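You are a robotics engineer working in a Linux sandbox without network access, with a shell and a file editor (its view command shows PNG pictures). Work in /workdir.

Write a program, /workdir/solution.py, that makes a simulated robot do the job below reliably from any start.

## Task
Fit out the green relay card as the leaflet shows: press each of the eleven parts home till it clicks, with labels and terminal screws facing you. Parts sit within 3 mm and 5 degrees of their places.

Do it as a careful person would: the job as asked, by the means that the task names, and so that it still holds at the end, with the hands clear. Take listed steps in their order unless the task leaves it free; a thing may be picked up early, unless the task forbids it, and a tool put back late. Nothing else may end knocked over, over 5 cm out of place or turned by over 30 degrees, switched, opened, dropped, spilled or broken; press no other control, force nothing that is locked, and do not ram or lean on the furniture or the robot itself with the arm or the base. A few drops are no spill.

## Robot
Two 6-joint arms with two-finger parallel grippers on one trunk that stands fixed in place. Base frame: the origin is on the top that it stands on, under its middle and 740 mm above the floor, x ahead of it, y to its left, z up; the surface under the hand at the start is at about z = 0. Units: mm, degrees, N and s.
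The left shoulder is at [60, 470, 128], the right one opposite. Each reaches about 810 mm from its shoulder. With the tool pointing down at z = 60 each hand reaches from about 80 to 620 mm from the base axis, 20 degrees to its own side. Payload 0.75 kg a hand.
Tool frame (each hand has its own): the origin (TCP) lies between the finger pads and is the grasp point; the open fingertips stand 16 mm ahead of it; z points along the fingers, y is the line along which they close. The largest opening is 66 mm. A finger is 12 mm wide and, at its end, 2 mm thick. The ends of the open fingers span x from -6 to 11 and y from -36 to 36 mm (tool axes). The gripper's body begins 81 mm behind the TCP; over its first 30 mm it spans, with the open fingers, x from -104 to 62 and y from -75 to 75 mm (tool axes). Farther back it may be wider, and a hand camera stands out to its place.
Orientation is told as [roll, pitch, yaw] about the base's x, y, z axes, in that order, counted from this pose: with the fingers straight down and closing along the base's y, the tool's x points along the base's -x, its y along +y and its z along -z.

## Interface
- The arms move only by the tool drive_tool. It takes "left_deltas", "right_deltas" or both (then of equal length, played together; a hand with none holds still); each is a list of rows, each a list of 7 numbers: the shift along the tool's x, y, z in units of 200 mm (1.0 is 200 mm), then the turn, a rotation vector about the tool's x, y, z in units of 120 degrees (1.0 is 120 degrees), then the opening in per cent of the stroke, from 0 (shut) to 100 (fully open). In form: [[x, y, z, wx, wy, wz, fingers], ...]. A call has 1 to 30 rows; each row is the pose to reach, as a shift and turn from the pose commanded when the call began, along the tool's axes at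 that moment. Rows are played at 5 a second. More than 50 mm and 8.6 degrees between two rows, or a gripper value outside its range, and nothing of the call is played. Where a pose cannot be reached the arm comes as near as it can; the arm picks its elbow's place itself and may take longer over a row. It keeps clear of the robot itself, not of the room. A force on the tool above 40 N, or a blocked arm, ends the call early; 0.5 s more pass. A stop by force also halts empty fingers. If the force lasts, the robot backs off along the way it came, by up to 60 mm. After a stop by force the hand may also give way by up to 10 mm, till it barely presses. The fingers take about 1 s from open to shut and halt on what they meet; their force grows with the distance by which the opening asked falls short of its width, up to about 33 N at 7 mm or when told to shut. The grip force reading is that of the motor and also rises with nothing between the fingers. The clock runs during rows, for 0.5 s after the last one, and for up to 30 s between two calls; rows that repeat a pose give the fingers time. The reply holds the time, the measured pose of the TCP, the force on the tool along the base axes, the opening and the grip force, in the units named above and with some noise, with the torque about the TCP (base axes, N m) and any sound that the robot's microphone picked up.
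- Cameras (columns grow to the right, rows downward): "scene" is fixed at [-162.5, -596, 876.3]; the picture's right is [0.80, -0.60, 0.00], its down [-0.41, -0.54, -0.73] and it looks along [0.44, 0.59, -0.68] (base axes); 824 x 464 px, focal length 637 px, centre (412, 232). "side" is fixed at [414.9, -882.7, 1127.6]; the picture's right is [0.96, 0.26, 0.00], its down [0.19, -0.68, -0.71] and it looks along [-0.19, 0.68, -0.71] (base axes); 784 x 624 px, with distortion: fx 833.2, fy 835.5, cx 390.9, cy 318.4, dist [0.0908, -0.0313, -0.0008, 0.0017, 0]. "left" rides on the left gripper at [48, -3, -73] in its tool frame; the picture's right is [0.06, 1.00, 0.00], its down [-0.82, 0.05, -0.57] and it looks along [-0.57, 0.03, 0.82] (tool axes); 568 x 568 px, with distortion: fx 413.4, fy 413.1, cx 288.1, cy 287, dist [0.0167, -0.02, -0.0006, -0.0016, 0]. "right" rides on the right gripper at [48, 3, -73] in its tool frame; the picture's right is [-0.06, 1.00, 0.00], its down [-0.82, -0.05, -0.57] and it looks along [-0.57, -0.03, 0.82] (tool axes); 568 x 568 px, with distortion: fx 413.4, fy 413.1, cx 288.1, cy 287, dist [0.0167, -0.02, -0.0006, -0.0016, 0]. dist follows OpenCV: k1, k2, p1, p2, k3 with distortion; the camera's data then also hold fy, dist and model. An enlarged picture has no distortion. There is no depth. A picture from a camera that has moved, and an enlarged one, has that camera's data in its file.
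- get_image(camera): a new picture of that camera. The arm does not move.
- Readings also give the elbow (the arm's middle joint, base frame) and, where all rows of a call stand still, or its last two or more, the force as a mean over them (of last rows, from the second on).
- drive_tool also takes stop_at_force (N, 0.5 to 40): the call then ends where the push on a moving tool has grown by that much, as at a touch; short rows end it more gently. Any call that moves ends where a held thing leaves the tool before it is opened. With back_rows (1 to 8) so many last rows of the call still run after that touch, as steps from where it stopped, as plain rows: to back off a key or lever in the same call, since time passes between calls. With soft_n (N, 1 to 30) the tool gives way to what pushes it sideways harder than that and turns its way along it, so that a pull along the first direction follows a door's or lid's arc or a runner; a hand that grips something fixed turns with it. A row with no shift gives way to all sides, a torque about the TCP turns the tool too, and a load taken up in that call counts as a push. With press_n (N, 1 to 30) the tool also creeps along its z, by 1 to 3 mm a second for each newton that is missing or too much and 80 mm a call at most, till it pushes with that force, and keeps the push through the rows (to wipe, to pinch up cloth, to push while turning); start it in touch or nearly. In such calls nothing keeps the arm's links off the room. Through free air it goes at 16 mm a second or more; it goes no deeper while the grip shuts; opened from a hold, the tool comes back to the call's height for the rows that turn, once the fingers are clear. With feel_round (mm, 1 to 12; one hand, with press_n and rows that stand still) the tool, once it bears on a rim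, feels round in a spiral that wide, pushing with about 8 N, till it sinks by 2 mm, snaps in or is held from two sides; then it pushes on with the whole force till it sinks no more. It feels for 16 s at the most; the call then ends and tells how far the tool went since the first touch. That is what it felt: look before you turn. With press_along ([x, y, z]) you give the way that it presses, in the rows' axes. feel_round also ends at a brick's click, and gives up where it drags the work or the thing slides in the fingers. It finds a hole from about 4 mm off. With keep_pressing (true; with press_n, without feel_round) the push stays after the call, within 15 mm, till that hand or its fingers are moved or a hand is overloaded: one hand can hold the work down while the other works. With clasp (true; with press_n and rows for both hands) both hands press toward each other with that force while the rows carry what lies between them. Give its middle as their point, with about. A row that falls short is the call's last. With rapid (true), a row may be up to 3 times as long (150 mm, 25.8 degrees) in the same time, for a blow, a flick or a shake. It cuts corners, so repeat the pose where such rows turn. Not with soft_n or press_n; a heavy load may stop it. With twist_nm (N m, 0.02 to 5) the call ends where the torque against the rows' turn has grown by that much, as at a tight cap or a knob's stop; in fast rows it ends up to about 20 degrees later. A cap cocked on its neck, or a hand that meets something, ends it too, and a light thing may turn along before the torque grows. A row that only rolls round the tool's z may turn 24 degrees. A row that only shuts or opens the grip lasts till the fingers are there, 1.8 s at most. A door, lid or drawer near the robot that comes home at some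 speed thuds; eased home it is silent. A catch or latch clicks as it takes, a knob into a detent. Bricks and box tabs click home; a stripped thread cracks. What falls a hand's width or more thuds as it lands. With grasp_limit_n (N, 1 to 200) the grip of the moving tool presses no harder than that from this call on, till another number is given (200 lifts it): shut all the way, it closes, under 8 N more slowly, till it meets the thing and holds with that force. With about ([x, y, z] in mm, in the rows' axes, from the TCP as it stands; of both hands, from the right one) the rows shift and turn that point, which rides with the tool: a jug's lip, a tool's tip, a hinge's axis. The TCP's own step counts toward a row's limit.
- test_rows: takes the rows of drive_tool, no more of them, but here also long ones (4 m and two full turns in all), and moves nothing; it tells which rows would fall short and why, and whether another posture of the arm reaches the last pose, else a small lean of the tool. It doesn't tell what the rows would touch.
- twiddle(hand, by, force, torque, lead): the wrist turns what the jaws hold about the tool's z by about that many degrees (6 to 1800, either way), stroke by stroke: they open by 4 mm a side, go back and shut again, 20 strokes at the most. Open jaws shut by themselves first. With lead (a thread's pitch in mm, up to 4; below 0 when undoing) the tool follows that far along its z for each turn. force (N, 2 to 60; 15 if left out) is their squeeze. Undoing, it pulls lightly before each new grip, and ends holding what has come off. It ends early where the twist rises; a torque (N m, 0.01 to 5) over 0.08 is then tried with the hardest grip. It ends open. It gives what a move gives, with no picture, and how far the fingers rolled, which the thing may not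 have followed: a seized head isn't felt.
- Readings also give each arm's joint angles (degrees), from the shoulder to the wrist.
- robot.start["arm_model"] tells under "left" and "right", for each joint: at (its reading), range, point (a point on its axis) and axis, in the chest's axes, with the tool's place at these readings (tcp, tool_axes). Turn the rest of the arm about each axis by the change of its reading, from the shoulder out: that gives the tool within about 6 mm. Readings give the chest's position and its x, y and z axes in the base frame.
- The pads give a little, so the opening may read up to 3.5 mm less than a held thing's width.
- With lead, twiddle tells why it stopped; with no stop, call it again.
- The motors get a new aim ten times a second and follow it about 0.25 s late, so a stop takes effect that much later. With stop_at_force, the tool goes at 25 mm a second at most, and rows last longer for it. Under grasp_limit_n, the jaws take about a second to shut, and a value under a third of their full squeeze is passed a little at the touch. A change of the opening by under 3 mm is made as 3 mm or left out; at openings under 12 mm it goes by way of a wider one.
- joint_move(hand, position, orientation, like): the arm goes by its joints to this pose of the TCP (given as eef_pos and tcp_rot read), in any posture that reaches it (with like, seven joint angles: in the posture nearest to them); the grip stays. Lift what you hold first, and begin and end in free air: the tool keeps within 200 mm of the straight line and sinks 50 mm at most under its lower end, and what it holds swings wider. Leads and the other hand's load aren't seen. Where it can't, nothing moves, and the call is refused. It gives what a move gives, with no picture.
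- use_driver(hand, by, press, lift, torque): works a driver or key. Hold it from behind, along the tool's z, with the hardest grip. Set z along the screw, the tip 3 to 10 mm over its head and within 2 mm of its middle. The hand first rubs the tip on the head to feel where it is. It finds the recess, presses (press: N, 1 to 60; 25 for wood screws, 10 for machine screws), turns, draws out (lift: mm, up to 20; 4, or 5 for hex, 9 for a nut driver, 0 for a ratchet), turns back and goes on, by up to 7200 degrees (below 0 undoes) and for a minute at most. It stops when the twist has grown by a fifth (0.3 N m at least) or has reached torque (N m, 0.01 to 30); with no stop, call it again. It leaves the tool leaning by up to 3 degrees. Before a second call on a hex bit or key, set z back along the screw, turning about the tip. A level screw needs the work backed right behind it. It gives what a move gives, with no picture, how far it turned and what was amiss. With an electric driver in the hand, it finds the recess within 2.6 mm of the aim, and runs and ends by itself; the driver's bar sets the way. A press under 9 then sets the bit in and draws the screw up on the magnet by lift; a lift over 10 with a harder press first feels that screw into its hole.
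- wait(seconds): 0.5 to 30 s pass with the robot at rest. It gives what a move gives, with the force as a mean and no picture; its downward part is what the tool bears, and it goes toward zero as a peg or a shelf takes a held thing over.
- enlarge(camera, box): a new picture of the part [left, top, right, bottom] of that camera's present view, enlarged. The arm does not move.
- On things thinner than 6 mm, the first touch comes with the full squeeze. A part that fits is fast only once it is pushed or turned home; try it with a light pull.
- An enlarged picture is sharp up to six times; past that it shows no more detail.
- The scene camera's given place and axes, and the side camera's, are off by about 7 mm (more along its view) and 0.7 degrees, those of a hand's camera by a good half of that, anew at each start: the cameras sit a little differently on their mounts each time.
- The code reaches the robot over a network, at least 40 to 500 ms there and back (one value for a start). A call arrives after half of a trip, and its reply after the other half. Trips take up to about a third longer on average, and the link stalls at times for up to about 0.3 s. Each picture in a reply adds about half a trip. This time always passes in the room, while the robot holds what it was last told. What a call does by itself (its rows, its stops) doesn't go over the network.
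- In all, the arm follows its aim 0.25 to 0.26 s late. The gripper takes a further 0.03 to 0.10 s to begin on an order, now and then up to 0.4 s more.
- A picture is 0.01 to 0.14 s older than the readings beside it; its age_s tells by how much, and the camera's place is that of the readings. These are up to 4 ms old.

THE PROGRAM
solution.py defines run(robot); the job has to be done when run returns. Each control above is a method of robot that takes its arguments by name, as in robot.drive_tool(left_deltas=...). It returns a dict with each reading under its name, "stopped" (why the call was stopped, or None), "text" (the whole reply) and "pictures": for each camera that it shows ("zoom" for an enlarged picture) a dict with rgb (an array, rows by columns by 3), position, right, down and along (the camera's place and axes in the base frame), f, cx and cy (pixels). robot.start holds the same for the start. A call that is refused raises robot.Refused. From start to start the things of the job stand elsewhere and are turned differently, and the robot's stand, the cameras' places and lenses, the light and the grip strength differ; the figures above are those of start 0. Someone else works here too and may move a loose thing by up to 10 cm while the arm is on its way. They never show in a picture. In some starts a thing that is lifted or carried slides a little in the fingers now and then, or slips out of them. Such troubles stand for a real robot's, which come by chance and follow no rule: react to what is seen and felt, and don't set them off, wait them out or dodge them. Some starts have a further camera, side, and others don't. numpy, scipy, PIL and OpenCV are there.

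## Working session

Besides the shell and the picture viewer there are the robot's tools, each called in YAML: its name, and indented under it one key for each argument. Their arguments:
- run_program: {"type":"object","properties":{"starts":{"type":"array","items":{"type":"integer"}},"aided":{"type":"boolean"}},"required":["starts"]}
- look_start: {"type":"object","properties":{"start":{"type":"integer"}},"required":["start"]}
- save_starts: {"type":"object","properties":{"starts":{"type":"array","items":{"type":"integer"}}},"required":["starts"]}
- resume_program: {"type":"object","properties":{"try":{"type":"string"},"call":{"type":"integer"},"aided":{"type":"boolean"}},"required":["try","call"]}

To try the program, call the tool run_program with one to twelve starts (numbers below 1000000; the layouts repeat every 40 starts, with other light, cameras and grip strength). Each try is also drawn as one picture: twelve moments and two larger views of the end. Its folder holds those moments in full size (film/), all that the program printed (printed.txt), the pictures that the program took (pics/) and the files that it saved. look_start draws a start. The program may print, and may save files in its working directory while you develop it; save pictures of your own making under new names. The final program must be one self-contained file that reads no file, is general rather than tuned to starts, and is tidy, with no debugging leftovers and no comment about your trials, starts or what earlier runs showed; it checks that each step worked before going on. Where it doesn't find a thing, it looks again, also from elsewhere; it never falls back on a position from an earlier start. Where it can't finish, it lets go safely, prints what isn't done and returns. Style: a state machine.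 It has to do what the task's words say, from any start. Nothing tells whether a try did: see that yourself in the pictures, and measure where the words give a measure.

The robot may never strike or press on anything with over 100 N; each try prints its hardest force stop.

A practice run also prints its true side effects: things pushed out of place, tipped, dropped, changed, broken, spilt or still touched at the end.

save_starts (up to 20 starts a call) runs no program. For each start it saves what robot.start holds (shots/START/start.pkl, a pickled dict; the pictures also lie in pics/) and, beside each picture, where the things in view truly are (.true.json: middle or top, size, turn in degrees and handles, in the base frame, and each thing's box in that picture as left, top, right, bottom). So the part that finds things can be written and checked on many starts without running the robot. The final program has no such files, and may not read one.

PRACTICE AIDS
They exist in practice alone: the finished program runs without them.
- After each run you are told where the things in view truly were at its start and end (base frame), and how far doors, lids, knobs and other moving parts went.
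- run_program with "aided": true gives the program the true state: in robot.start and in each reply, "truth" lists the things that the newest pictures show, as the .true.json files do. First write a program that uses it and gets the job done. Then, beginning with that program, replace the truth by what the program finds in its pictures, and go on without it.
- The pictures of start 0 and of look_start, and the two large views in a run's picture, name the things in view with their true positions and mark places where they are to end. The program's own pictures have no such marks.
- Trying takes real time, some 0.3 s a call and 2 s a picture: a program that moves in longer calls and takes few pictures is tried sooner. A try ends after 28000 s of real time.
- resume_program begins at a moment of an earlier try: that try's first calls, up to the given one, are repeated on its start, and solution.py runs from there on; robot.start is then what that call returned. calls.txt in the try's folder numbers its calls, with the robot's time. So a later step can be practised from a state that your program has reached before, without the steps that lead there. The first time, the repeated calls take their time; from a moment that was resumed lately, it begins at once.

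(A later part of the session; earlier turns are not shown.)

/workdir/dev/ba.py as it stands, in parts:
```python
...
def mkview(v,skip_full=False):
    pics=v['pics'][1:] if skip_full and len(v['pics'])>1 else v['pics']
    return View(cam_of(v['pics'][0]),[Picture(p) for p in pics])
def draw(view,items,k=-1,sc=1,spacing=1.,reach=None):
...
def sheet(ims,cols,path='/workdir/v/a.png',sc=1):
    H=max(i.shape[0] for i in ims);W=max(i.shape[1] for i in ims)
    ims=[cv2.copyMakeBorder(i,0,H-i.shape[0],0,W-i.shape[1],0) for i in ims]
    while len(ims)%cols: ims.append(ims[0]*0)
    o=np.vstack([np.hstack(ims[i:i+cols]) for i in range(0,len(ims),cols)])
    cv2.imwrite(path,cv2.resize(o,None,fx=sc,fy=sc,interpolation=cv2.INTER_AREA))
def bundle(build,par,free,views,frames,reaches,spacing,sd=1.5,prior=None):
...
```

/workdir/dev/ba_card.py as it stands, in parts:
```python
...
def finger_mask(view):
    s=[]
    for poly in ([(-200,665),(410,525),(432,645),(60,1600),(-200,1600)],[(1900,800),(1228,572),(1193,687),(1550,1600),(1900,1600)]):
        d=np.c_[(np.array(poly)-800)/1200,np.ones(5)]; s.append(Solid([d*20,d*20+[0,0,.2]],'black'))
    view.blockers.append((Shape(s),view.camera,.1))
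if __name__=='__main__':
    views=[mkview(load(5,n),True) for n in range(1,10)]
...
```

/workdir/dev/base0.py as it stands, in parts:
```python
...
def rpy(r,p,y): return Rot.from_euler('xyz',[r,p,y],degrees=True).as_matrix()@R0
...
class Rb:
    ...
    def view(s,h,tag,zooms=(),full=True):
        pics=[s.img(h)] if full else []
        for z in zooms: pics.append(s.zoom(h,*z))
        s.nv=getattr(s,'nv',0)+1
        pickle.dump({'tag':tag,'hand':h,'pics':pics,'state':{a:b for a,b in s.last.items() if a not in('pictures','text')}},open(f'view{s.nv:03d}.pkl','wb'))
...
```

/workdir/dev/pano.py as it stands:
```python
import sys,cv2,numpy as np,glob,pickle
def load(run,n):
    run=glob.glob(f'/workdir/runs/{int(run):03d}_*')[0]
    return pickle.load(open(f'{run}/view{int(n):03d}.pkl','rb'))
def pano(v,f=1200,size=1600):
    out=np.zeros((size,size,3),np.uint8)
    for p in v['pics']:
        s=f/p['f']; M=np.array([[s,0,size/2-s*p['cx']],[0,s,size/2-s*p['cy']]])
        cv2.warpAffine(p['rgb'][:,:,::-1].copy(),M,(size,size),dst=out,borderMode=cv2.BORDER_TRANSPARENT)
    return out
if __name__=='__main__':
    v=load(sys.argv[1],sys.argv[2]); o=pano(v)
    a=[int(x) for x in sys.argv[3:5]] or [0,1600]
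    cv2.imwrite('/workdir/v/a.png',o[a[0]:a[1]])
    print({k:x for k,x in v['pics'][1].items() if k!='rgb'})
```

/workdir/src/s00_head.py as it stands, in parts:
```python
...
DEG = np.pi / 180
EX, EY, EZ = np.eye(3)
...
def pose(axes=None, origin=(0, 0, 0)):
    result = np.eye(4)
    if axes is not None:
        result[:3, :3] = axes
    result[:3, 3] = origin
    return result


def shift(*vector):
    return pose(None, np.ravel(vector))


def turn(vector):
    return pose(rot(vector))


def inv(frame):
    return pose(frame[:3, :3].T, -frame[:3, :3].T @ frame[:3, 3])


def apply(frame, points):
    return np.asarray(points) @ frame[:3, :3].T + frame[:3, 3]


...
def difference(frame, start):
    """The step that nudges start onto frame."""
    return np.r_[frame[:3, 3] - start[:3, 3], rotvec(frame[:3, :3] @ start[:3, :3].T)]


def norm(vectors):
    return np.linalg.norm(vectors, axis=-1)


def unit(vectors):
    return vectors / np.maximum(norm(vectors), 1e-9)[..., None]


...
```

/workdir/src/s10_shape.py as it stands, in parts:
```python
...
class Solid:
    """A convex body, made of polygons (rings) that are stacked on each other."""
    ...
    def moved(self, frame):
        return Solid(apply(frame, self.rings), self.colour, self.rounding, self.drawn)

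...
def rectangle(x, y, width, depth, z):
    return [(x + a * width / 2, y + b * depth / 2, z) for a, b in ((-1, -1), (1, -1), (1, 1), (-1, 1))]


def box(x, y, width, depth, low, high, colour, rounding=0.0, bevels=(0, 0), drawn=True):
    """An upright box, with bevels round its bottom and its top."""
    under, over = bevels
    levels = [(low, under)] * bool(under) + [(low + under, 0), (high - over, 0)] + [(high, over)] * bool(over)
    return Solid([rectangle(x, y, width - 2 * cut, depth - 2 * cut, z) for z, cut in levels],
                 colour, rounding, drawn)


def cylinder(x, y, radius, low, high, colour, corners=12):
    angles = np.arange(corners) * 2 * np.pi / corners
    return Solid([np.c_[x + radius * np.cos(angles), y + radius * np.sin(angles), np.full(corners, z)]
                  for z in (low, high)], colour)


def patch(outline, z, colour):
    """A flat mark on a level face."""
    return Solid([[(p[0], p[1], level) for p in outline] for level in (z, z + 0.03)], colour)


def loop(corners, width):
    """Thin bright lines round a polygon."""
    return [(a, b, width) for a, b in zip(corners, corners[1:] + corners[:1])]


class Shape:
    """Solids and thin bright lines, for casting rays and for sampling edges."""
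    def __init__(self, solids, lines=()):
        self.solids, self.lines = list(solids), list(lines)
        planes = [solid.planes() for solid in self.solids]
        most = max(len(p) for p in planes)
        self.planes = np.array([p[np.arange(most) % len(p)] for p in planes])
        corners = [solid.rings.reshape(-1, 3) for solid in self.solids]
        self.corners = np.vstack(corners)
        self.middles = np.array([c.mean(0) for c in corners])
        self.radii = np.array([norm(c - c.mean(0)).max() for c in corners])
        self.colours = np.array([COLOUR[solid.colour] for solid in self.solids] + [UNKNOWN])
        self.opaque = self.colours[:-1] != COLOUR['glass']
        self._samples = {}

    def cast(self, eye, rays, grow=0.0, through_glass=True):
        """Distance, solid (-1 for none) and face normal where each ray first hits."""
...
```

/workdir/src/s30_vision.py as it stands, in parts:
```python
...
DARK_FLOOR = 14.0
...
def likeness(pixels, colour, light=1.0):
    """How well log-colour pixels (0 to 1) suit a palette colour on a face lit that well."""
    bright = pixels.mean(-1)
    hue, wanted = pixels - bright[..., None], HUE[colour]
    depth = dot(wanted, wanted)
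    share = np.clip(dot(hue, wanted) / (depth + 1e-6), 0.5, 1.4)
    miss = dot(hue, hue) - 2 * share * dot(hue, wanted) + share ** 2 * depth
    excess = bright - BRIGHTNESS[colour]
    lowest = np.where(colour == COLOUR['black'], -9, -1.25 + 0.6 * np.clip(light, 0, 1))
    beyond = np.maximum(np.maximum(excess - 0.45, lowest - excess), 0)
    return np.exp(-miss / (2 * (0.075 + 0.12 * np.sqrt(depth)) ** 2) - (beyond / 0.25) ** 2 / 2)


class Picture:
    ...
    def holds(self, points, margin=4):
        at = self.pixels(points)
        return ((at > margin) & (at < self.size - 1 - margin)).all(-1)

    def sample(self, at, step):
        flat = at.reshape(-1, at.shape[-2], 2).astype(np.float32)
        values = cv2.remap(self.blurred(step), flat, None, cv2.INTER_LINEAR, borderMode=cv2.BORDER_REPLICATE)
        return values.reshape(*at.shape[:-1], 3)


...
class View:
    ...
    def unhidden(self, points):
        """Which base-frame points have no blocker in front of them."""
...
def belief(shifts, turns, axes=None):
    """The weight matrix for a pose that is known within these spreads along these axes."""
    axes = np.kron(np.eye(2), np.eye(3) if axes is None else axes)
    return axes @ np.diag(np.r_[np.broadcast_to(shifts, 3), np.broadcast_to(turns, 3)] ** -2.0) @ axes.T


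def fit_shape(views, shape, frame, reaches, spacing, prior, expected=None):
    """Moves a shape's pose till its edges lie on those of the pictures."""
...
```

View /workdir/v/a.png

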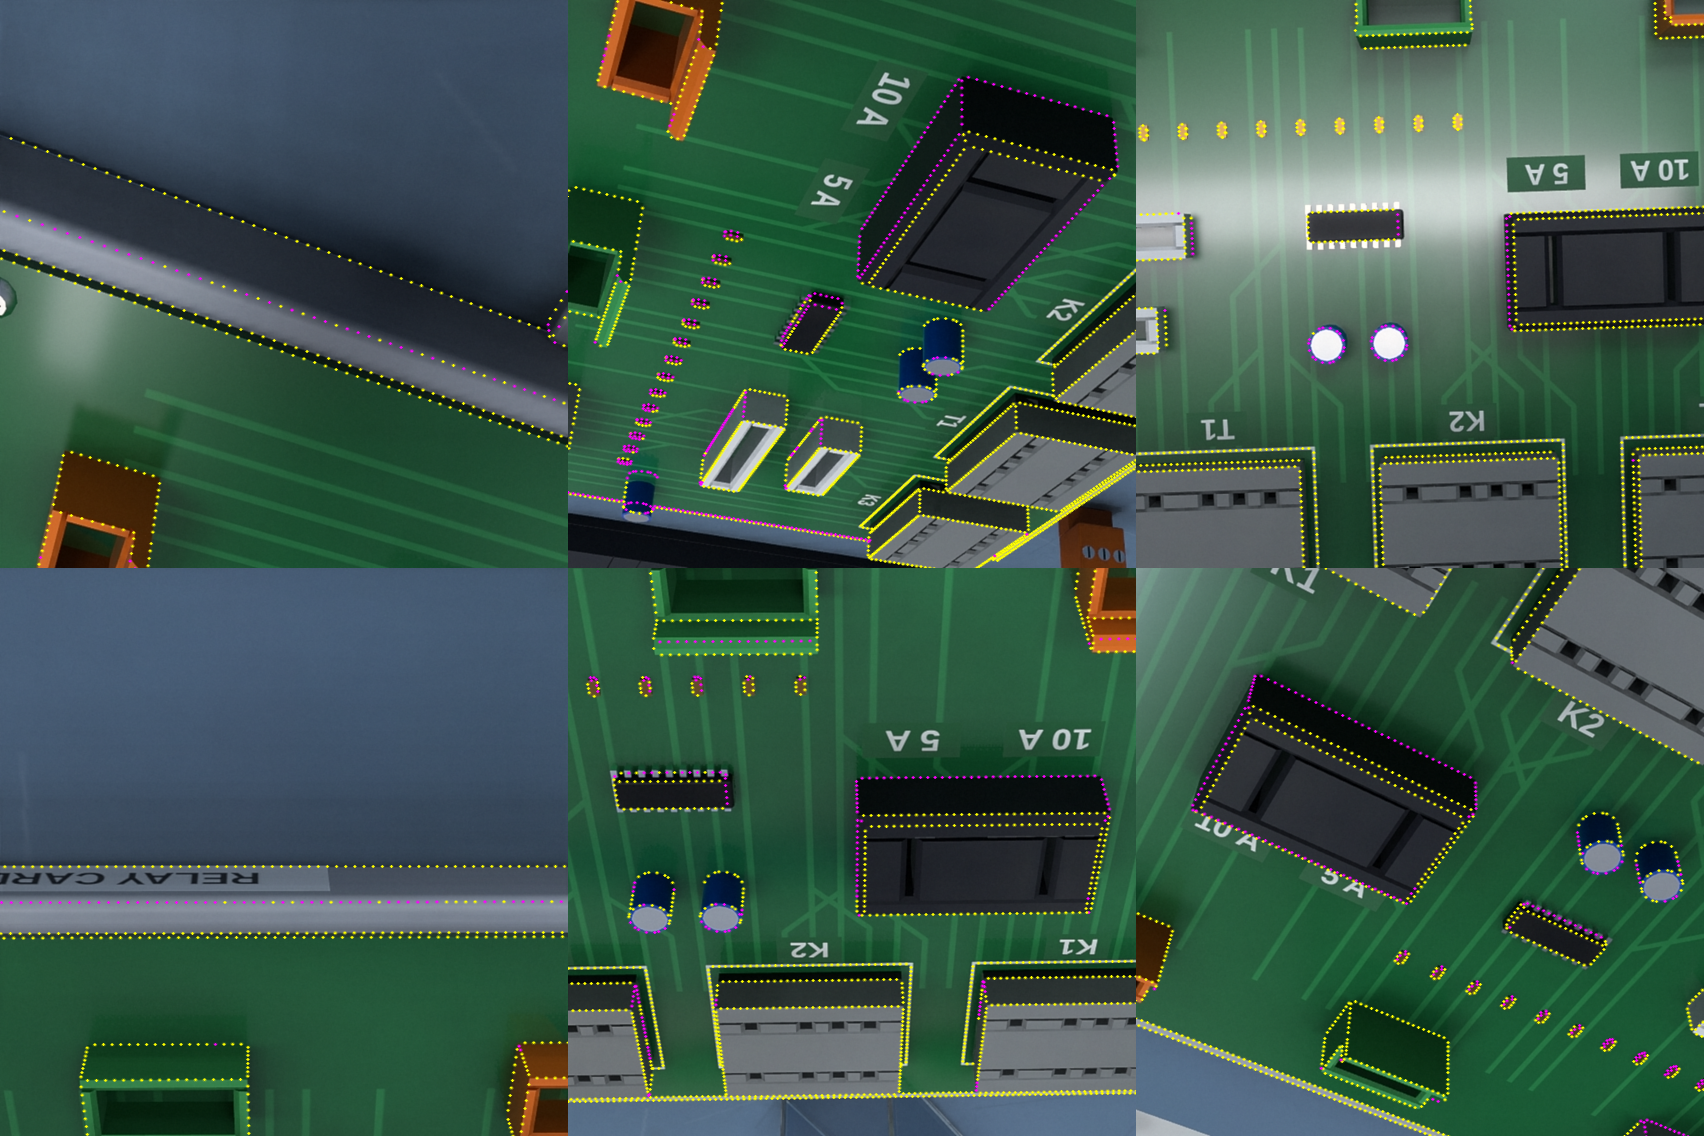

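```bash
cd /workdir/src; python3 - <<'EOF'
s=open('s30_vision.py').read()
s=s.replace("""    return np.exp(-miss / (2 * (0.075 + 0.12 * np.sqrt(depth)) ** 2) - (beyond / 0.25) ** 2 / 2)""",
"""    spread = 0.075 + 0.12 * np.sqrt(depth) + 0.2 * np.maximum(4.1 - bright, 0)
    return np.exp(-miss / (2 * spread ** 2) - (beyond / 0.25) ** 2 / 2)""")
s+='''

class Window:
    """A part of a picture at a given grain (mm a pixel), for sliding outlines over it."""

    DIRECTIONS = 16

    def __init__(self, view, picture, middle, half, grain):
        self.view, self.grain = view, grain
        sight = middle - view.camera[:3, 3]
        ahead = unit(sight)
        right = unit(np.cross(view.camera[:3, 1], ahead))
        self.camera = pose(np.c_[right, np.cross(ahead, right), ahead], view.camera[:3, 3])
        self.f, self.half = norm(sight) / grain, int(half / grain)
        steps = np.arange(-self.half, self.half + 1)
        points = self.rays(np.stack(np.meshgrid(steps, steps), -1) + self.half) * norm(sight) + self.camera[:3, 3]
        seen = apply(inv(view.camera), points)
        self.rgb = picture.sample(picture.pixels(seen), max(1.0, picture.f / self.f))
        self.logs = np.log(self.rgb + DARK_FLOOR)
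        coarse = points[::4, ::4]
        free = view.unhidden(coarse.reshape(-1, 3)).reshape(coarse.shape[:2])
        self.valid = picture.holds(seen, 1) & free.repeat(4, 0).repeat(4, 1)[:len(steps), :len(steps)]
        self._maps = {}

    def rays(self, pixels):
        """Base-frame directions through these pixels."""
        flat = (pixels - self.half) / self.f
        return unit(np.concatenate([flat, np.ones_like(flat[..., :1])], -1)) @ self.camera[:3, :3].T

    def pixels(self, points):
        seen = apply(inv(self.camera), points)
        return self.half + self.f * seen[..., :2] / seen[..., 2:]

    def map(self, colour, direction):
        """How well each pixel suits a colour (direction -1), its edge, or a bright line (colour -1)."""
        if (colour, direction) not in self._maps:
            if direction < 0:
                values, unseen = likeness(self.logs, colour, 0.3), 0.3
            else:
                values, unseen = self.edge_map(colour, direction), 0.15
            self._maps[colour, direction] = np.where(self.valid, values, unseen).astype(np.float32)
        return self._maps[colour, direction]

    def edge_map(self, colour, direction):
        angle = direction * 2 * np.pi / self.DIRECTIONS
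        outward = np.array([np.cos(angle), np.sin(angle)])

        def beside(image, offset):
            return cv2.warpAffine(image, np.c_[np.eye(2), -offset], image.shape[1::-1], borderMode=cv2.BORDER_REPLICATE)

        key = 'slope', direction % (self.DIRECTIONS // 2)
        if key not in self._maps:
            across, along = (norm(beside(self.logs, way) - beside(self.logs, -way))
                             for way in (outward, outward[::-1] * (1, -1)))
            self._maps[key] = np.maximum(across - 1.2 * along, 0) / (across + 0.14)
        if colour < 0:
            bright = self.logs.mean(-1)
            ridge = np.maximum(bright - np.maximum(beside(bright, 1.7 * outward), beside(bright, -1.7 * outward)), 0)
            values = np.maximum(ridge / (ridge + 0.04), 0.6 * self._maps[key])
        else:
            suits = self.map(colour, -1)
            values = (self._maps[key] * (0.15 + 0.85 * beside(suits, -1.5 * outward))
                      * (1 - 0.4 * beside(suits, 1.5 * outward)))
        return cv2.GaussianBlur(cv2.dilate(values, np.ones((3, 3))), (0, 0), 0.7)

    def surface(self, shape, frame, count=11):
        """A grid of pixels over the shape, and the colour that each should show."""
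        at = self.pixels(apply(frame, shape.corners))
        axes = np.linspace(at.min(0), at.max(0), count + 2)[1:-1]
        grid = np.stack(np.meshgrid(*axes.T), -1).reshape(-1, 2)
        hit = shape.cast(apply(inv(frame), self.camera[:3, 3]), self.rays(grid) @ frame[:3, :3])[1]
        return grid[hit >= 0], shape.colours[hit[hit >= 0]]

    def slide(self, pixels, colours, directions, weights, span):
        """The weighted mean of the maps under these pixels, for every shift up to span."""
        size = 2 * span + 1
        corners = np.clip(np.round(pixels).astype(int) - span, 0, 2 * self.half + 1 - size)
        total = np.zeros((size, size), np.float32)
        for (u, v), colour, direction, weight in zip(corners.tolist(), colours.tolist(), directions.tolist(),
                                                     weights.tolist()):
            cv2.scaleAdd(self.map(colour, direction)[v:v + size, u:u + size], weight, total, total)
        return total / max(weights.sum(), 1)

    def scores(self, shape, frame, radius):
        """How well the shape suits the picture at every shift up to radius mm."""
        span = int(radius / self.grain)
        outline = shape.outline(apply(inv(frame), self.camera[:3, 3]), frame[2, :3], 3 * self.grain)
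        at = self.pixels(apply(frame, outline.points))
        outward = unit(self.pixels(apply(frame, outline.points + 0.1 * outline.outward)) - at)
        directions = np.round(np.arctan2(outward[:, 1], outward[:, 0]) / (2 * np.pi) * self.DIRECTIONS).astype(int)
        edges = self.slide(at, np.where(outline.width > 0, -1, outline.inside), directions % self.DIRECTIONS,
                           np.where(outline.crease, 0.4, 1.0), span)
        grid, colours = self.surface(shape, frame)
        if not len(grid):
            return edges
        return 0.7 * edges + 0.3 * self.slide(grid, colours, np.full(len(grid), -1), np.ones(len(grid)), span)

    def match(self, shape, frame, radius):
        """The best score within radius mm, and the pose, shifted level, that has it."""
        scores = self.scores(shape, frame, radius)
        _, best, _, place = cv2.minMaxLoc(scores)
        return best, self.shifted(shape, frame, np.array(place) - len(scores) // 2)

    def shifted(self, shape, frame, offset):
        middle, eye = apply(frame, shape.middle), self.camera[:3, 3]
        ray = self.rays(self.pixels(middle) + offset)
        return shift(eye + ray * (middle[2] - eye[2]) / ray[2] - middle) @ frame
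'''
open('s30_vision.py','w').write(s)
s=open('s10_shape.py').read()
s=s.replace("""        self.middles =""","""        self.low, self.high = self.corners.min(0), self.corners.max(0)
        self.middle, self.radius = (self.low + self.high) / 2, norm(self.high - self.low) / 2
        self.middles =""")
open('s10_shape.py','w').write(s)
EOF
cd ../dev; cat > ba_parts.py <<'EOF'
from ba import *
from ba_card import finger_mask
import pickle,time
from types import SimpleNamespace as NS
FRONT=turn([np.pi/2,0,0])  # z -> -y, y -> z
def pins(p): return [box(x,y,2,2,0,p.z0,'beige',drawn=False) for x in(-12.5,-5.5,1.5,13) for y in(-9,9)]
def relay(p):
    p=NS(**p)
    top=rectangle(0,0,p.cw,p.cd,p.ct); low=rectangle(0,0,p.cw,p.cd,p.z1)
    s=[box(0,0,p.w,p.d,p.z0,p.z1,'black',.6),box(0,0,p.cw,p.cd,p.z1,p.ct,'glass',drawn=False),
       patch(rectangle(p.lx,p.ly,p.lw,p.ld,0),42,'white'),patch(rectangle(p.bx,p.by,p.bw,p.bd,0),42.03,'black'),patch(rectangle(p.kx,p.ky,p.kw,p.kd,0),42.03,'black'),
       patch(rectangle(0,p.fz,p.fw,p.fh,0),p.d/2,'white').moved(FRONT),box(0,0,p.pw,p.pd,p.pz-1,p.pz,'inner',drawn=False),
       cylinder(p.ex,p.ey,p.er,p.pz,p.ez,'lamp'),cylinder(p.ox,0,p.orr,p.oz,p.oz2,'copper'),box(p.ox,0,p.gw,p.gw,p.oz2,p.oz2+1.5,'grey',drawn=False)]
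    return Shape(s+pins(p),loop(top,.9)+[(a,b,.9) for a,b in zip(top,low)])
def timer(p):
    p=NS(**p)
    return Shape([box(0,0,p.w,p.d,p.z0,p.z1,'black',.6),box(0,0,p.yw,p.yd,p.z1,p.zt,'yellow',1.2),cylinder(p.dx,0,p.dr,p.zt,p.zt+.05,'white',24),cylinder(p.dx,0,p.kr,p.zt,47,'black',16),
      cylinder(p.ex,p.ey,p.er,p.zt,p.ez,'lamp'),cylinder(p.ex,-p.ey,p.er,p.zt,p.ez,'red')]+pins(p))
def proc(p):
    p=NS(**p)
    s=[box(0,0,p.w,p.d,p.z0,p.z1,'blue'),box(p.hx,0,p.hw,p.hd,p.z1,p.hz,'steel'),box(p.cx,0,p.cw,p.cw,p.z1,p.cz,'black'),box(p.ux,0,p.uw,p.ud,p.z1,p.uz,'steel',.8),
       box(0,-10.5,38,4,0,p.z0,'black',drawn=False),box(0,10.5,24,4,0,p.z0,'black',drawn=False)]
    s+=[box(p.hx,k*p.fp,p.hw,p.ft,p.hz,22,'steel') for k in range(-3,4)]
    return Shape(s)
def term(n,c):
    def b(p):
        p=NS(**p); W=5*n
        s=[box(0,0,W,p.d,p.z1,24,c,.4),box(0,p.d/2-p.fd/2,W,p.fd,p.z0,p.z1,c,bevels=(p.fb,0))]
        xs=5*(np.arange(n)-(n-1)/2)
        s+=[patch(rectangle(x,p.hy,p.hw,p.hd,0),24,'black') for x in xs]
        s+=[cylinder(x,p.sz,p.sr,p.d/2,p.d/2+.05,'steel').moved(FRONT) for x in xs]
        return Shape(s)
    return b
SIDE=turn([0,0,np.pi/2])@FRONT
def fuse(c):
    def b(p):
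        p=NS(**p)
        s=[box(0,0,p.t,p.w,p.z1,p.z2,c,.4),box(0,0,p.t2,p.w2,p.z2,19,c,.4)]
        for k in(-1,1):
            y=k*p.by;h=p.bw/2
            o=[(y-h,p.z1),(y-h,p.z0+p.bc),(y-h+p.bc,p.z0),(y+h-p.bc,p.z0),(y+h,p.z0+p.bc),(y+h,p.z1)]
            s.append(Solid([[(x,a,b) for a,b in o] for x in(-.4,.4)],'steel'))
        return Shape(s)
    return b
def cover(p):
    p=NS(**p); top=rectangle(0,0,p.w,p.d,30.5); low=rectangle(0,0,p.w,p.d,p.z0)
    return Shape([box(0,0,53,33,0,31,'glass',drawn=False)],loop(top,.9)+loop(low,.9)+[(a,b,.9) for a,b in zip(top,low)])
tp=dict(d=14,z1=9,z0=0,fd=8,fb=1,hy=1.5,hw=3.4,hd=5.5,sz=17,sr=1.9); fp=dict(t=4.6,w=18,t2=5,w2=19,z1=7,z2=17.5,by=4.6,bw=5.2,bc=1.2,z0=0)
M={'relay':(relay,dict(w=36,d=28,z0=6,z1=11,cw=35,cd=27,ct=41.5,lx=-4,ly=0,lw=24,ld=21,bx=-11,by=-5.5,bw=5,bd=4.5,kx=-7.3,ky=5.3,kw=1.8,kd=9.5,fz=8.5,fw=33,fh=4.4,pw=32,pd=24,pz=37,ex=12.5,ey=7,er=2,ez=40,ox=7,orr=7.5,oz=16,oz2=31,gw=17),range(10,14),(170,252),['w','pw','pd','pz','gw']),
'timer':(timer,dict(w=36,d=28,z0=6,z1=11,yw=36,yd=28,zt=43,dx=5,dr=10,kr=6.5,ex=-12,ey=6,er=1.7,ez=44),range(14,18),(345,341),['w']),
'proc':(proc,dict(w=52,d=32,z0=8,z1=9.6,hx=-10,hw=24,hd=23,hz=13,cx=10,cw=8,cz=10.8,ux=22.5,uw=7.5,ud=9,uz=12.6,fp=3.7,ft=1.2),range(18,22),(376,270),['d']),
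'cover':(cover,dict(w=52,d=32,z0=.5),range(22,25),(377,117),['w']),
'grey':(term(6,'grey'),tp,range(25,29),(242,-202),[]),'beige':(fuse('beige'),fp,range(29,33),(167,-162),['w2']),'green':(term(4,'green'),tp,range(33,37),(141,-98),[]),
'red':(fuse('red'),fp,range(37,40),(122,-1),['w2']),'orange':(term(3,'orange'),tp,range(40,44),(366,-32),[])}
if __name__=='__main__':
    ims=[]
    for name in sys.argv[1:]:
        b,par,ns,xy,fixed=M[name]; sh=b(par); views=[mkview(load(5,n)) for n in ns]; frames=[]
        rest={'green':turn([np.pi/2,0,0]),'red':turn([0,np.pi/2,0]),'beige':turn([0,np.pi/2,0])}.get(name,np.eye(4))
        rest=rest@shift(-sh.middle); rest=shift(0,0,-apply(rest,sh.corners)[:,2].min())@rest
        for v in views:
            finger_mask(v); t=time.time()
            w=Window(v,v.pictures[1],np.r_[xy,apply(rest,sh.middle)[2]],sh.radius+30,.7)
            c=sorted([w.match(sh,shift(*xy,0)@turn([0,0,a*DEG])@rest,25) for a in range(0,360,8)],key=lambda x:-x[0])[:4]
            t1=time.time()
            f=max([fit_shape([v],sh,fr,[3,2,1.5,1,.7],1,belief(10,.1)) for _,fr in c],key=lambda f:f.quality)
            print(name,'%.2f %.2f'%(c[0][0],f.quality),f.frame[:3,3],Rotation.from_matrix(f.frame[:3,:3]@rest[:3,:3].T).as_euler('xyz',True),'%.2f %.2f'%(t1-t,time.time()-t1)); frames.append(f.frame)
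        par=bundle(b,par,[k for k in par if k not in fixed],views,frames,[1.5,1.5,1,1,.7,.5,.4,.4],.5,prior=belief(3,.03))
        sh=b(par)
        for v,f in list(zip(views,frames))[1:4:2 if len(views)>3 else 1]:
            im=draw(v,[(sh,f)],1,spacing=.8,reach=.5); c=np.clip(v.pictures[1].pixels(apply(inv(v.camera)@f,sh.middle)).astype(int),200,368); ims.append(im[c[1]-200:c[1]+200,c[0]-200:c[0]+200])
    sheet(ims,4)
EOF
python3 ba_parts.py relay timer proc cover grey beige;  cp ../v/a.png ../v/b.png;  python3 ba_parts.py green red orange
```

```text
relay 0.69 0.82 [180.23 240.24  -4.83] [ -3.83   5.34 100.68] 0.18 0.17
relay 0.64 0.66 [179.98 255.08  -7.07] [ -2.52  -2.17 102.87] 0.22 0.20
relay 0.65 0.67 [170.47 241.26   1.35] [  0.02   3.63 100.9 ] 0.25 0.25
relay 0.63 0.65 [175.66 248.37  -9.29] [ -2.9   -1.95 102.36] 0.25 0.23
n 4368 rms 0.046233907561787115 inl 0.8527930402930403
d=28.10, z0=5.91(±0.1), z1=11.67, cw=34.73, cd=26.74, ct=41.70, lx=-3.95, ly=-0.05, lw=24.16, ld=20.20, bx=-10.96, by=-5.29, bw=5.25(±0.1), bd=4.01, kx=-7.05, ky=4.41, kw=1.92, kd=9.34(±0.2), fz=8.37(±0.1), fw=33.32(±0.2), fh=5.18, ex=12.62, ey=6.98, er=2.08, ez=41.45(±0.1), ox=7.07, orr=7.73, oz=16.45(±0.1), oz2=31.02(±4.5)
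timer 0.81 0.68 [356.31 329.24   1.51] [-4.62 10.68 84.94] 0.15 0.12
timer 0.72 0.55 [351.1  349.63  -7.89] [-0.12 -6.53 87.81] 0.20 0.14
timer 0.73 0.58 [345.03 345.05  10.64] [-0.5   0.36 86.48] 0.21 0.14
timer 0.61 0.52 [344.05 330.92   7.01] [-3.57  3.81 85.26] 0.21 0.15
n 3421 rms 0.04537508040106948 inl 0.8377667348728441
d=27.93(±0.1), z0=5.49(±0.2), z1=11.23(±0.1), yw=35.52(±0.1), yd=27.44, zt=45.61, dx=6.00, dr=10.12, kr=6.56, ex=-12.08, ey=6.04, er=1.64, ez=46.47(±0.1)
proc 0.61 0.91 [386.54 268.6   -1.86] [ 0.2  -4.86 13.03] 0.19 0.21
proc 0.62 0.88 [382.68 275.66  -5.98] [ 1.56 -1.11 14.25] 0.25 0.21
proc 0.58 0.79 [379.72 269.54   4.85] [-1.88 -1.4  13.11] 0.25 0.24
proc 0.64 0.76 [377.87 266.29   4.08] [-1.9  -2.05 13.14] 0.28 0.25
n 5737 rms 0.03680332154470499 inl 0.9689733310092383
w=52.03(±0.1), z0=8.04, z1=9.62, hx=-9.94, hw=23.99, hd=23.88(±0.1), hz=12.48(±0.1), cx=10.00, cw=7.90, cz=10.53(±0.1), ux=22.26, uw=7.52(±0.1), ud=8.75(±0.1), uz=12.81(±0.1), fp=3.79, ft=1.43
cover 0.68 0.66 [381.53 114.07  -1.83] [-0.81  5.83 33.63] 0.09 0.14
cover 0.69 0.71 [384.06 118.05   0.82] [   0.83    1.45 -146.44] 0.10 0.14
cover 0.67 0.63 [380.44 112.35   4.29] [-2.86 -0.95 32.91] 0.10 0.13
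n 2600 rms 0.03932638210096235 inl 0.713076923076923
d=32.00, z0=0.77
grey 0.68 0.82 [ 242.26 -198.25   -5.94] [   1.15   -3.87 -158.02] 0.11 0.10
grey 0.68 0.85 [ 245.38 -193.41    4.1 ] [  -1.15    1.31 -158.36] 0.12 0.10
grey 0.75 0.87 [ 246.94 -191.58   -1.67] [  -0.19    1.97 -159.39] 0.11 0.10
grey 0.60 0.76 [ 235.39 -196.77   -0.05] [  -3.67   -0.13 -159.44] 0.12 0.13
n 2331 rms 0.03600975224991052 inl 0.9202059202059202
d=14.61, z1=8.20(±0.1), z0=-0.18(±3.2), fd=7.40(±0.1), fb=0.82(±3.2), hy=1.17, hw=3.27, hd=5.53, sz=17.15(±0.1), sr=2.16
beige 0.67 0.90 [ 164.3  -143.95   -6.48] [  3.17  -3.12 -68.68] 0.08 0.08
beige 0.62 0.86 [ 165.76 -139.8     6.5 ] [  1.13   3.3  -68.56] 0.08 0.08
beige 0.76 0.75 [ 162.24 -144.69    1.25] [  0.71   4.13 -67.91] 0.08 0.07
beige 0.65 0.94 [ 164.95 -140.5     1.63] [  0.78   0.53 -67.93] 0.08 0.08
n 1081 rms 0.03809744472524569 inl 0.9666975023126735
t=4.19(±0.1), w=18.52(±0.1), t2=5.26(±0.1), z1=6.37(±0.1), z2=17.27(±0.2), by=4.72, bw=5.41, bc=1.04(±0.1), z0=-0.22(±0.3)
green 0.58 0.90 [150.56 -95.93   0.28] [  -0.63    1.55 -124.26] 0.08 0.09
green 0.61 0.80 [150.23 -93.7   12.84] [  -1.88    1.96 -123.94] 0.10 0.10
green 0.61 0.79 [145.04 -98.66   8.71] [  -2.02    1.26 -124.42] 0.11 0.11
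green 0.57 0.85 [149.91 -89.6    7.  ] [  -0.93    1.95 -124.7 ] 0.11 0.11
n 1472 rms 0.034550688277813504 inl 0.9789402173913043
d=14.47(±0.1), z1=8.29(±0.1), z0=-0.11(±0.1), fd=7.42, fb=0.79, hy=1.11(±0.1), hw=3.50(±0.2), hd=5.77(±0.2), sz=17.00(±4.5), sr=1.90(±4.5)
red 0.64 0.87 [128.86   3.63  -4.56] [ -3.26  -3.66 148.07] 0.08 0.08
red 0.69 0.74 [128.69   8.26   6.38] [ -1.44  -2.52 148.39] 0.08 0.08
red 0.67 0.82 [129.6   11.25   5.34] [ -1.55  -2.03 147.92] 0.08 0.09
n 983 rms 0.042194026954742204 inl 0.9145473041709054
t=4.34(±0.1), w=18.37(±0.2), t2=5.12(±0.2), z1=6.42(±0.2), z2=17.34(±0.1), by=4.71, bw=5.60(±0.1), bc=1.08(±0.2), z0=-0.53(±0.3)
orange 0.68 0.81 [370.65 -20.4   -3.1 ] [  -1.9     1.66 -177.83] 0.11 0.09
orange 0.71 0.80 [369.48 -24.68   5.01] [  -1.97    0.7  -176.88] 0.11 0.10
orange 0.79 0.67 [364.01 -26.24   2.92] [  -3.78    0.16 -175.22] 0.11 0.08
orange 0.80 0.81 [371.05 -21.85   2.56] [  -0.72    1.37 -178.35] 0.10 0.09
n 1387 rms 0.03753749576286596 inl 0.8889689978370584
d=14.66, z1=8.30(±0.2), z0=-0.18(±3.2), fd=7.46(±0.2), fb=0.82(±3.2), hy=1.17, hw=3.30, hd=5.53, sz=17.00(±4.5), sr=1.90(±4.5)
```

View /workdir/v/b.png

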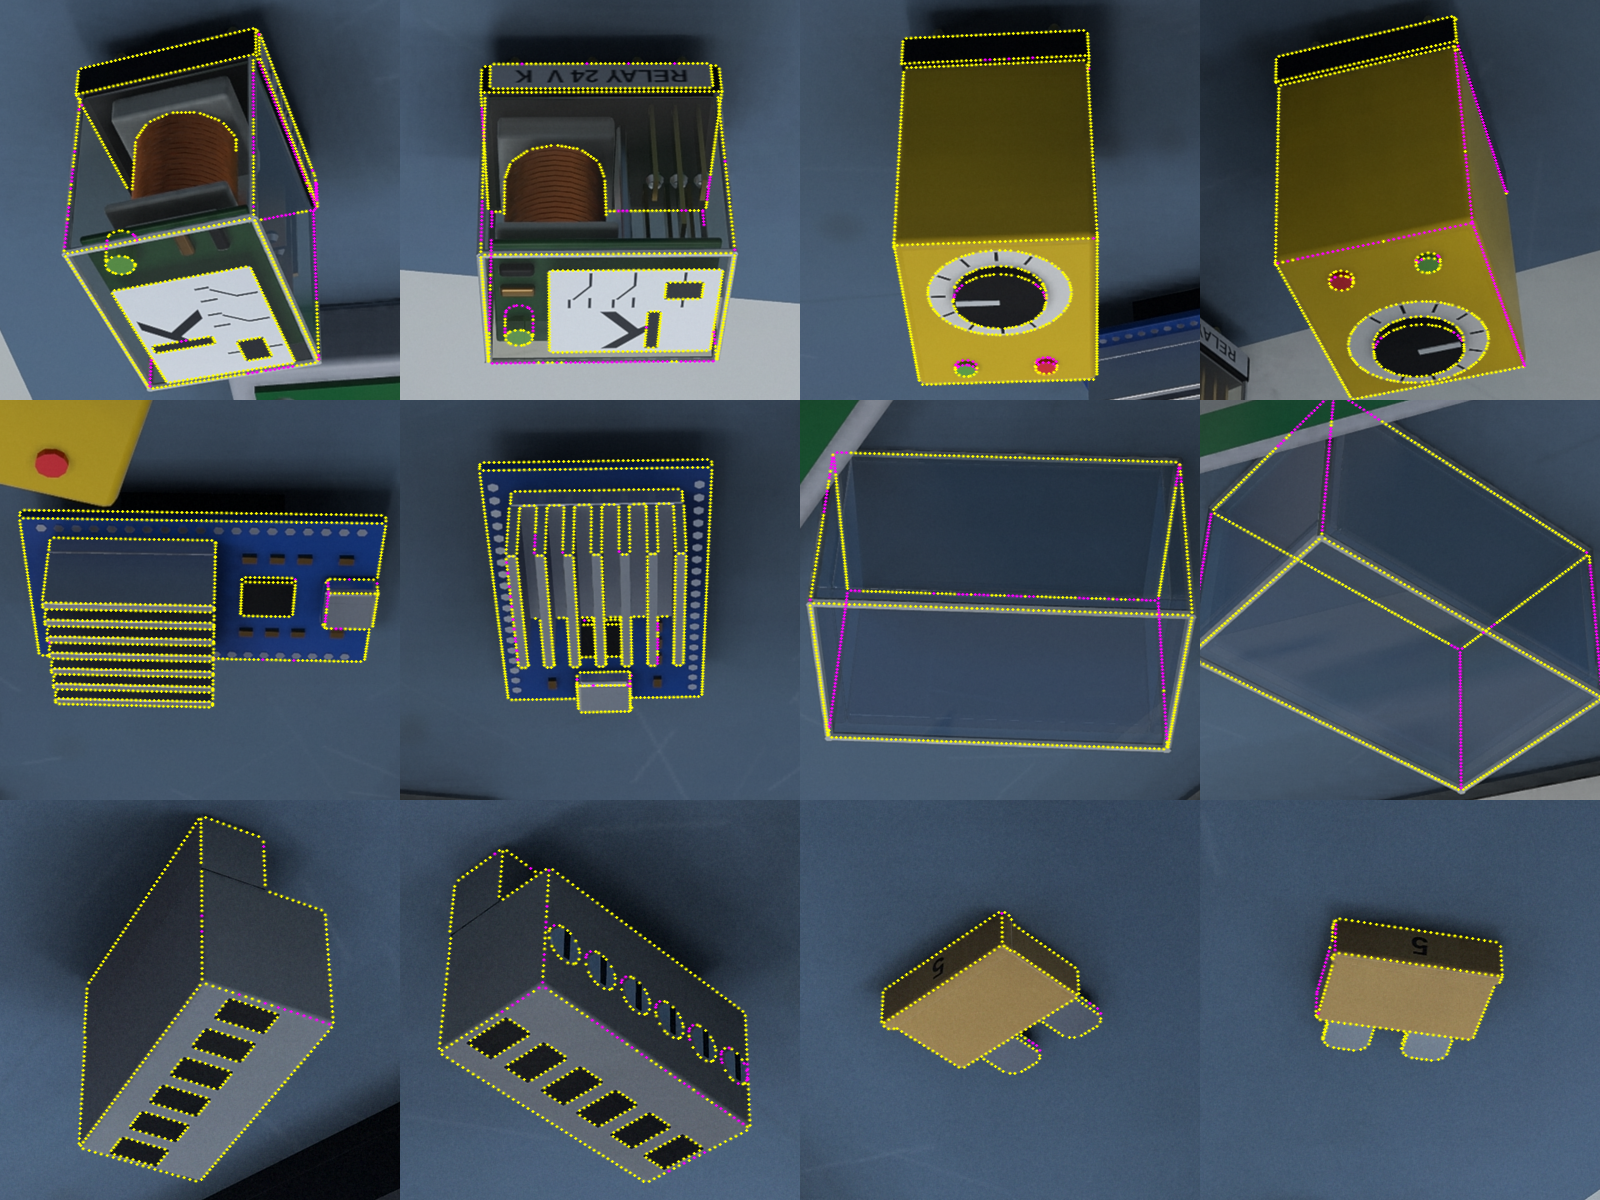

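```bash
cd /workdir
cat > src/s20_models.py <<'EOF'
from s10_shape import *


# ---------------------------------------------------------------- the card and its parts

ONTO_FRONT = turn(EX * np.pi / 2)
BOARD_TOP = 16.0
SOCKETS_X = (-87, -29, 29, 87)
HEADERS = {'orange': (-85, 3), 'green': (-20, 4), 'grey': (65, 6)}


def card_shape():
    top = BOARD_TOP
    solids = [box(0, 0, 240, 170, 14.4, top, 'board'), box(0, 0, 250, 180, 0, 14.4, 'frame', 2.3),
              box(-62, -3, 46, 26, top, 28, 'black', bevels=(0, 1.4)),
              box(55, -13.5, 44, 10.1, top, 24.05, 'white'), box(55, 7.5, 30, 10.1, top, 24.05, 'white'),
              box(-5, -14.5, 22, 6.8, top, 18.7, 'black', 0.3)]
    lines = []
    for side in (-1, 1):
        solids += [box(136 * side, 0, 22, 24, 0, 4, 'frame', 1.0),
                   box(137 * side, 0, 9, 9, 4, 7, 'frame', drawn=False)]
    for x in SOCKETS_X:
        solids.append(box(x, 55, 40.05, 32.05, 18.5, 26.05, 'socket'))
        lines += loop(rectangle(x, 54.95, 44.4, 36.45, top + 0.08), 0.7)
    for colour, (x, poles) in HEADERS.items():
        solids += [box(x, -61.5, 5 * poles + 5, 13.05, top, 27.05, colour),
                   box(x, -56.15, 5 * poles + 5, 2.35, 27.05, 33, colour)]
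    solids += [box(9 * i - 29.1, -37.45, 1.55, 3.2, top, 16.9, 'beige') for i in range(14)]
    solids += [cylinder(x, y, 4.1, top, 25, 'blue') for x, y in ((-12, 12), (2, 12), (100, -30))]
    return Shape(solids, lines)


def plug_base():
    """The black base and the pins that the relays and the timer share."""
    return [box(0, 0, 36, 28, 5.9, 11.7, 'black', 0.6)] + [
        box(x, y, 2, 2, 0, 5.9, 'beige', drawn=False) for x in (-12.5, -5.5, 1.5, 13) for y in (-9, 9)]


def relay_shape():
    top, foot = rectangle(0, 0, 34.75, 26.75, 41.7), rectangle(0, 0, 34.75, 26.75, 11.7)
    return Shape(plug_base() + [
        box(0, 0, 35.5, 27.5, 11.7, 41.9, 'glass', drawn=False),
        patch(rectangle(-4, 0, 24.15, 20.2, 0), 42, 'white'),
        patch(rectangle(-11, -5.3, 5.25, 4, 0), 42.03, 'black'),
        patch(rectangle(-7.05, 4.45, 1.9, 9.3, 0), 42.03, 'black'),
        patch(rectangle(0, 8.4, 33.3, 5.2, 0), 14.05, 'white').moved(ONTO_FRONT),
        box(0, 0, 32, 24, 36, 37, 'inner', drawn=False), cylinder(12.6, 7, 2.1, 40, 41.45, 'lamp'),
        cylinder(7.05, 0, 7.7, 16.45, 31, 'copper'), box(7, 0, 17, 17, 31, 32.5, 'grey', drawn=False),
        box(7, 0, 17, 17, 11.7, 16.45, 'grey', drawn=False),
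    ], loop(top, 0.9) + [(a, b, 0.9) for a, b in zip(top, foot)])


def timer_shape():
    return Shape(plug_base() + [
        box(0, 0, 35.5, 27.45, 11.7, 46, 'yellow', 1.2), cylinder(6, 0, 10.1, 46, 46.05, 'white', 24),
        cylinder(6, 0, 6.55, 46, 47.4, 'black', 16),
        cylinder(-12.05, 6, 1.65, 46, 46.85, 'lamp'), cylinder(-12.05, -6, 1.65, 46, 46.85, 'red')])


def processor_shape():
    return Shape([
        box(0, 0, 52, 32, 8, 9.6, 'blue'), box(-10, 0, 24, 24, 9.6, 12.5, 'steel'),
        box(10, 0, 7.9, 7.9, 9.6, 10.5, 'black'), box(22.25, 0, 7.5, 8.75, 9.6, 12.8, 'steel', 0.8),
        box(0, -10.5, 38, 4, 0, 8, 'black', drawn=False), box(0, 10.5, 24, 4, 0, 8, 'black', drawn=False),
    ] + [box(-10, 3.79 * k, 24, 1.4, 12.5, 22, 'steel') for k in range(-3, 4)])


def terminal_shape(colour):
    poles = HEADERS[colour][1]
    places = 5 * (np.arange(poles) - (poles - 1) / 2)
    return Shape([box(0, 0, 5 * poles, 14.6, 8.35, 24.1, colour, 0.4),
                  box(0, 3.6, 5 * poles, 7.4, 0, 8.35, colour, bevels=(0.8, 0))]
                 + [patch(rectangle(x, 1.17, 3.3, 5.5, 0), 24.1, 'black') for x in places]
                 + [cylinder(x, 17.2, 2.15, 7.3, 7.35, 'steel').moved(ONTO_FRONT) for x in places])


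def fuse_shape(colour):
    blade = [(-2.75, 6.7), (-2.75, 1.05), (-1.7, 0), (1.7, 0), (2.75, 1.05), (2.75, 6.7)]
    return Shape([box(0, 0, 4.25, 18.45, 6.7, 17.6, colour, 0.4), box(0, 0, 5.2, 19, 17.6, 19.3, colour, 0.4)]
                 + [Solid([[(x, y + middle, z) for y, z in blade] for x in (-0.4, 0.4)], 'steel')
                    for middle in (-4.7, 4.7)])


def cover_shape():
    top, foot = rectangle(0, 0, 52, 32, 30.3), rectangle(0, 0, 52, 32, 0.5)
    return Shape([box(0, 0, 52.6, 32.6, 0, 30.6, 'glass', drawn=False)],
                 loop(top, 0.9) + loop(foot, 0.9) + [(a, b, 0.9) for a, b in zip(top, foot)])


CARD = card_shape()
HOLDER = Shape([box(0, 0, 48, 200, 0, 13, 'black')])
EOF
python3 - <<'EOF'
import sys; sys.path[:0]=['/workdir/src','/workdir/dev']
from s00_head import *
import pickle
from base0 import rpy
log=pickle.load(open('/workdir/runs/005_start0/log.pkl','rb'))
def fk(q,p,h):
    s=-1 if h=='left' else 1
    q=np.radians(q)
    T=shift(p[0],p[1],p[2])@turn(EZ*s*q[0])@turn(EY*q[1])@shift(p[3],0,p[4])@turn(EY*q[3])@shift(0,0,p[5])@turn(EZ*s*q[4])@turn(EY*q[5])@turn(EZ*s*q[6])@shift(p[7],p[8],p[6])
    return T
for h in('left','right'):
    S=[l[3] for l in log if h+'_eef_pos' in l[3]]
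    def res(p): return np.concatenate([difference(fk(s[h+'_joint angles'],p,h),pose(rpy(*s[h+'_tcp_rot']),s[h+'_eef_pos']))*[1,1,1,57,57,57] for s in S])
    r=least_squares(res,[60,470 if h=='left' else -470,128,60,300,300,200,0,0]); print(r.x.round(2),r.fun.reshape(-1,6).std(0).round(2),r.fun.reshape(-1,6).mean(0).round(2))
for s in range(0,40,6):
    m=pickle.load(open(f'/workdir/shots/{s}/start.pkl','rb'))['arm_model']['left']; P=np.array(m['point']+[m['tcp']]); print(P[1],norm(P[3]-P[1]),norm(P[5]-P[3]),np.array(m['tool_axes'])@(P[7]-P[5]))
EOF
```

```text
[ 6.0110e+01  4.6990e+02  1.2813e+02  5.9350e+01  2.9967e+02  3.0001e+02
  1.9955e+02 -9.0000e-02 -6.0000e-02] [0.17 0.19 0.26 0.04 0.05 0.05] [ 0.   -0.    0.    0.01  0.03 -0.06]
[ 6.0090e+01 -4.6992e+02  1.2794e+02  5.9580e+01  3.0004e+02  2.9992e+02
  1.9957e+02 -7.0000e-02  1.0000e-02] [0.19 0.19 0.25 0.05 0.08 0.04] [ 0.    0.   -0.   -0.02  0.05  0.03]
[ 60. 470.   0.] 305.87379750478794 300.0204992996311 [ 6.3580000e-02 -1.9340000e-02  1.9971309e+02]
[ 60. 470.   0.] 305.8937560657295 299.97703245415306 [ 1.2462000e-01 -2.5600000e-03  1.9982506e+02]
[ 60. 470.   0.] 305.90487083405515 299.9976833243884 [6.3070000e-02 2.1680000e-02 1.9970931e+02]
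[ 60. 470.   0.] 305.8444375822454 300.00214999229587 [8.5980000e-02 1.8760000e-02 1.9972158e+02]
[ 60. 470.   0.] 305.9194665267315 300.0499625062466 [4.7710000e-02 3.7360000e-02 1.9972974e+02]
[ 60. 470.   0.] 305.9365457084197 299.9419943922491 [ 7.2200000e-03 -2.5800000e-03  1.9972043e+02]
[ 60. 470.   0.] 305.90138933976743 300.05247874330246 [1.2596000e-01 3.8310000e-02 1.9971702e+02]
```

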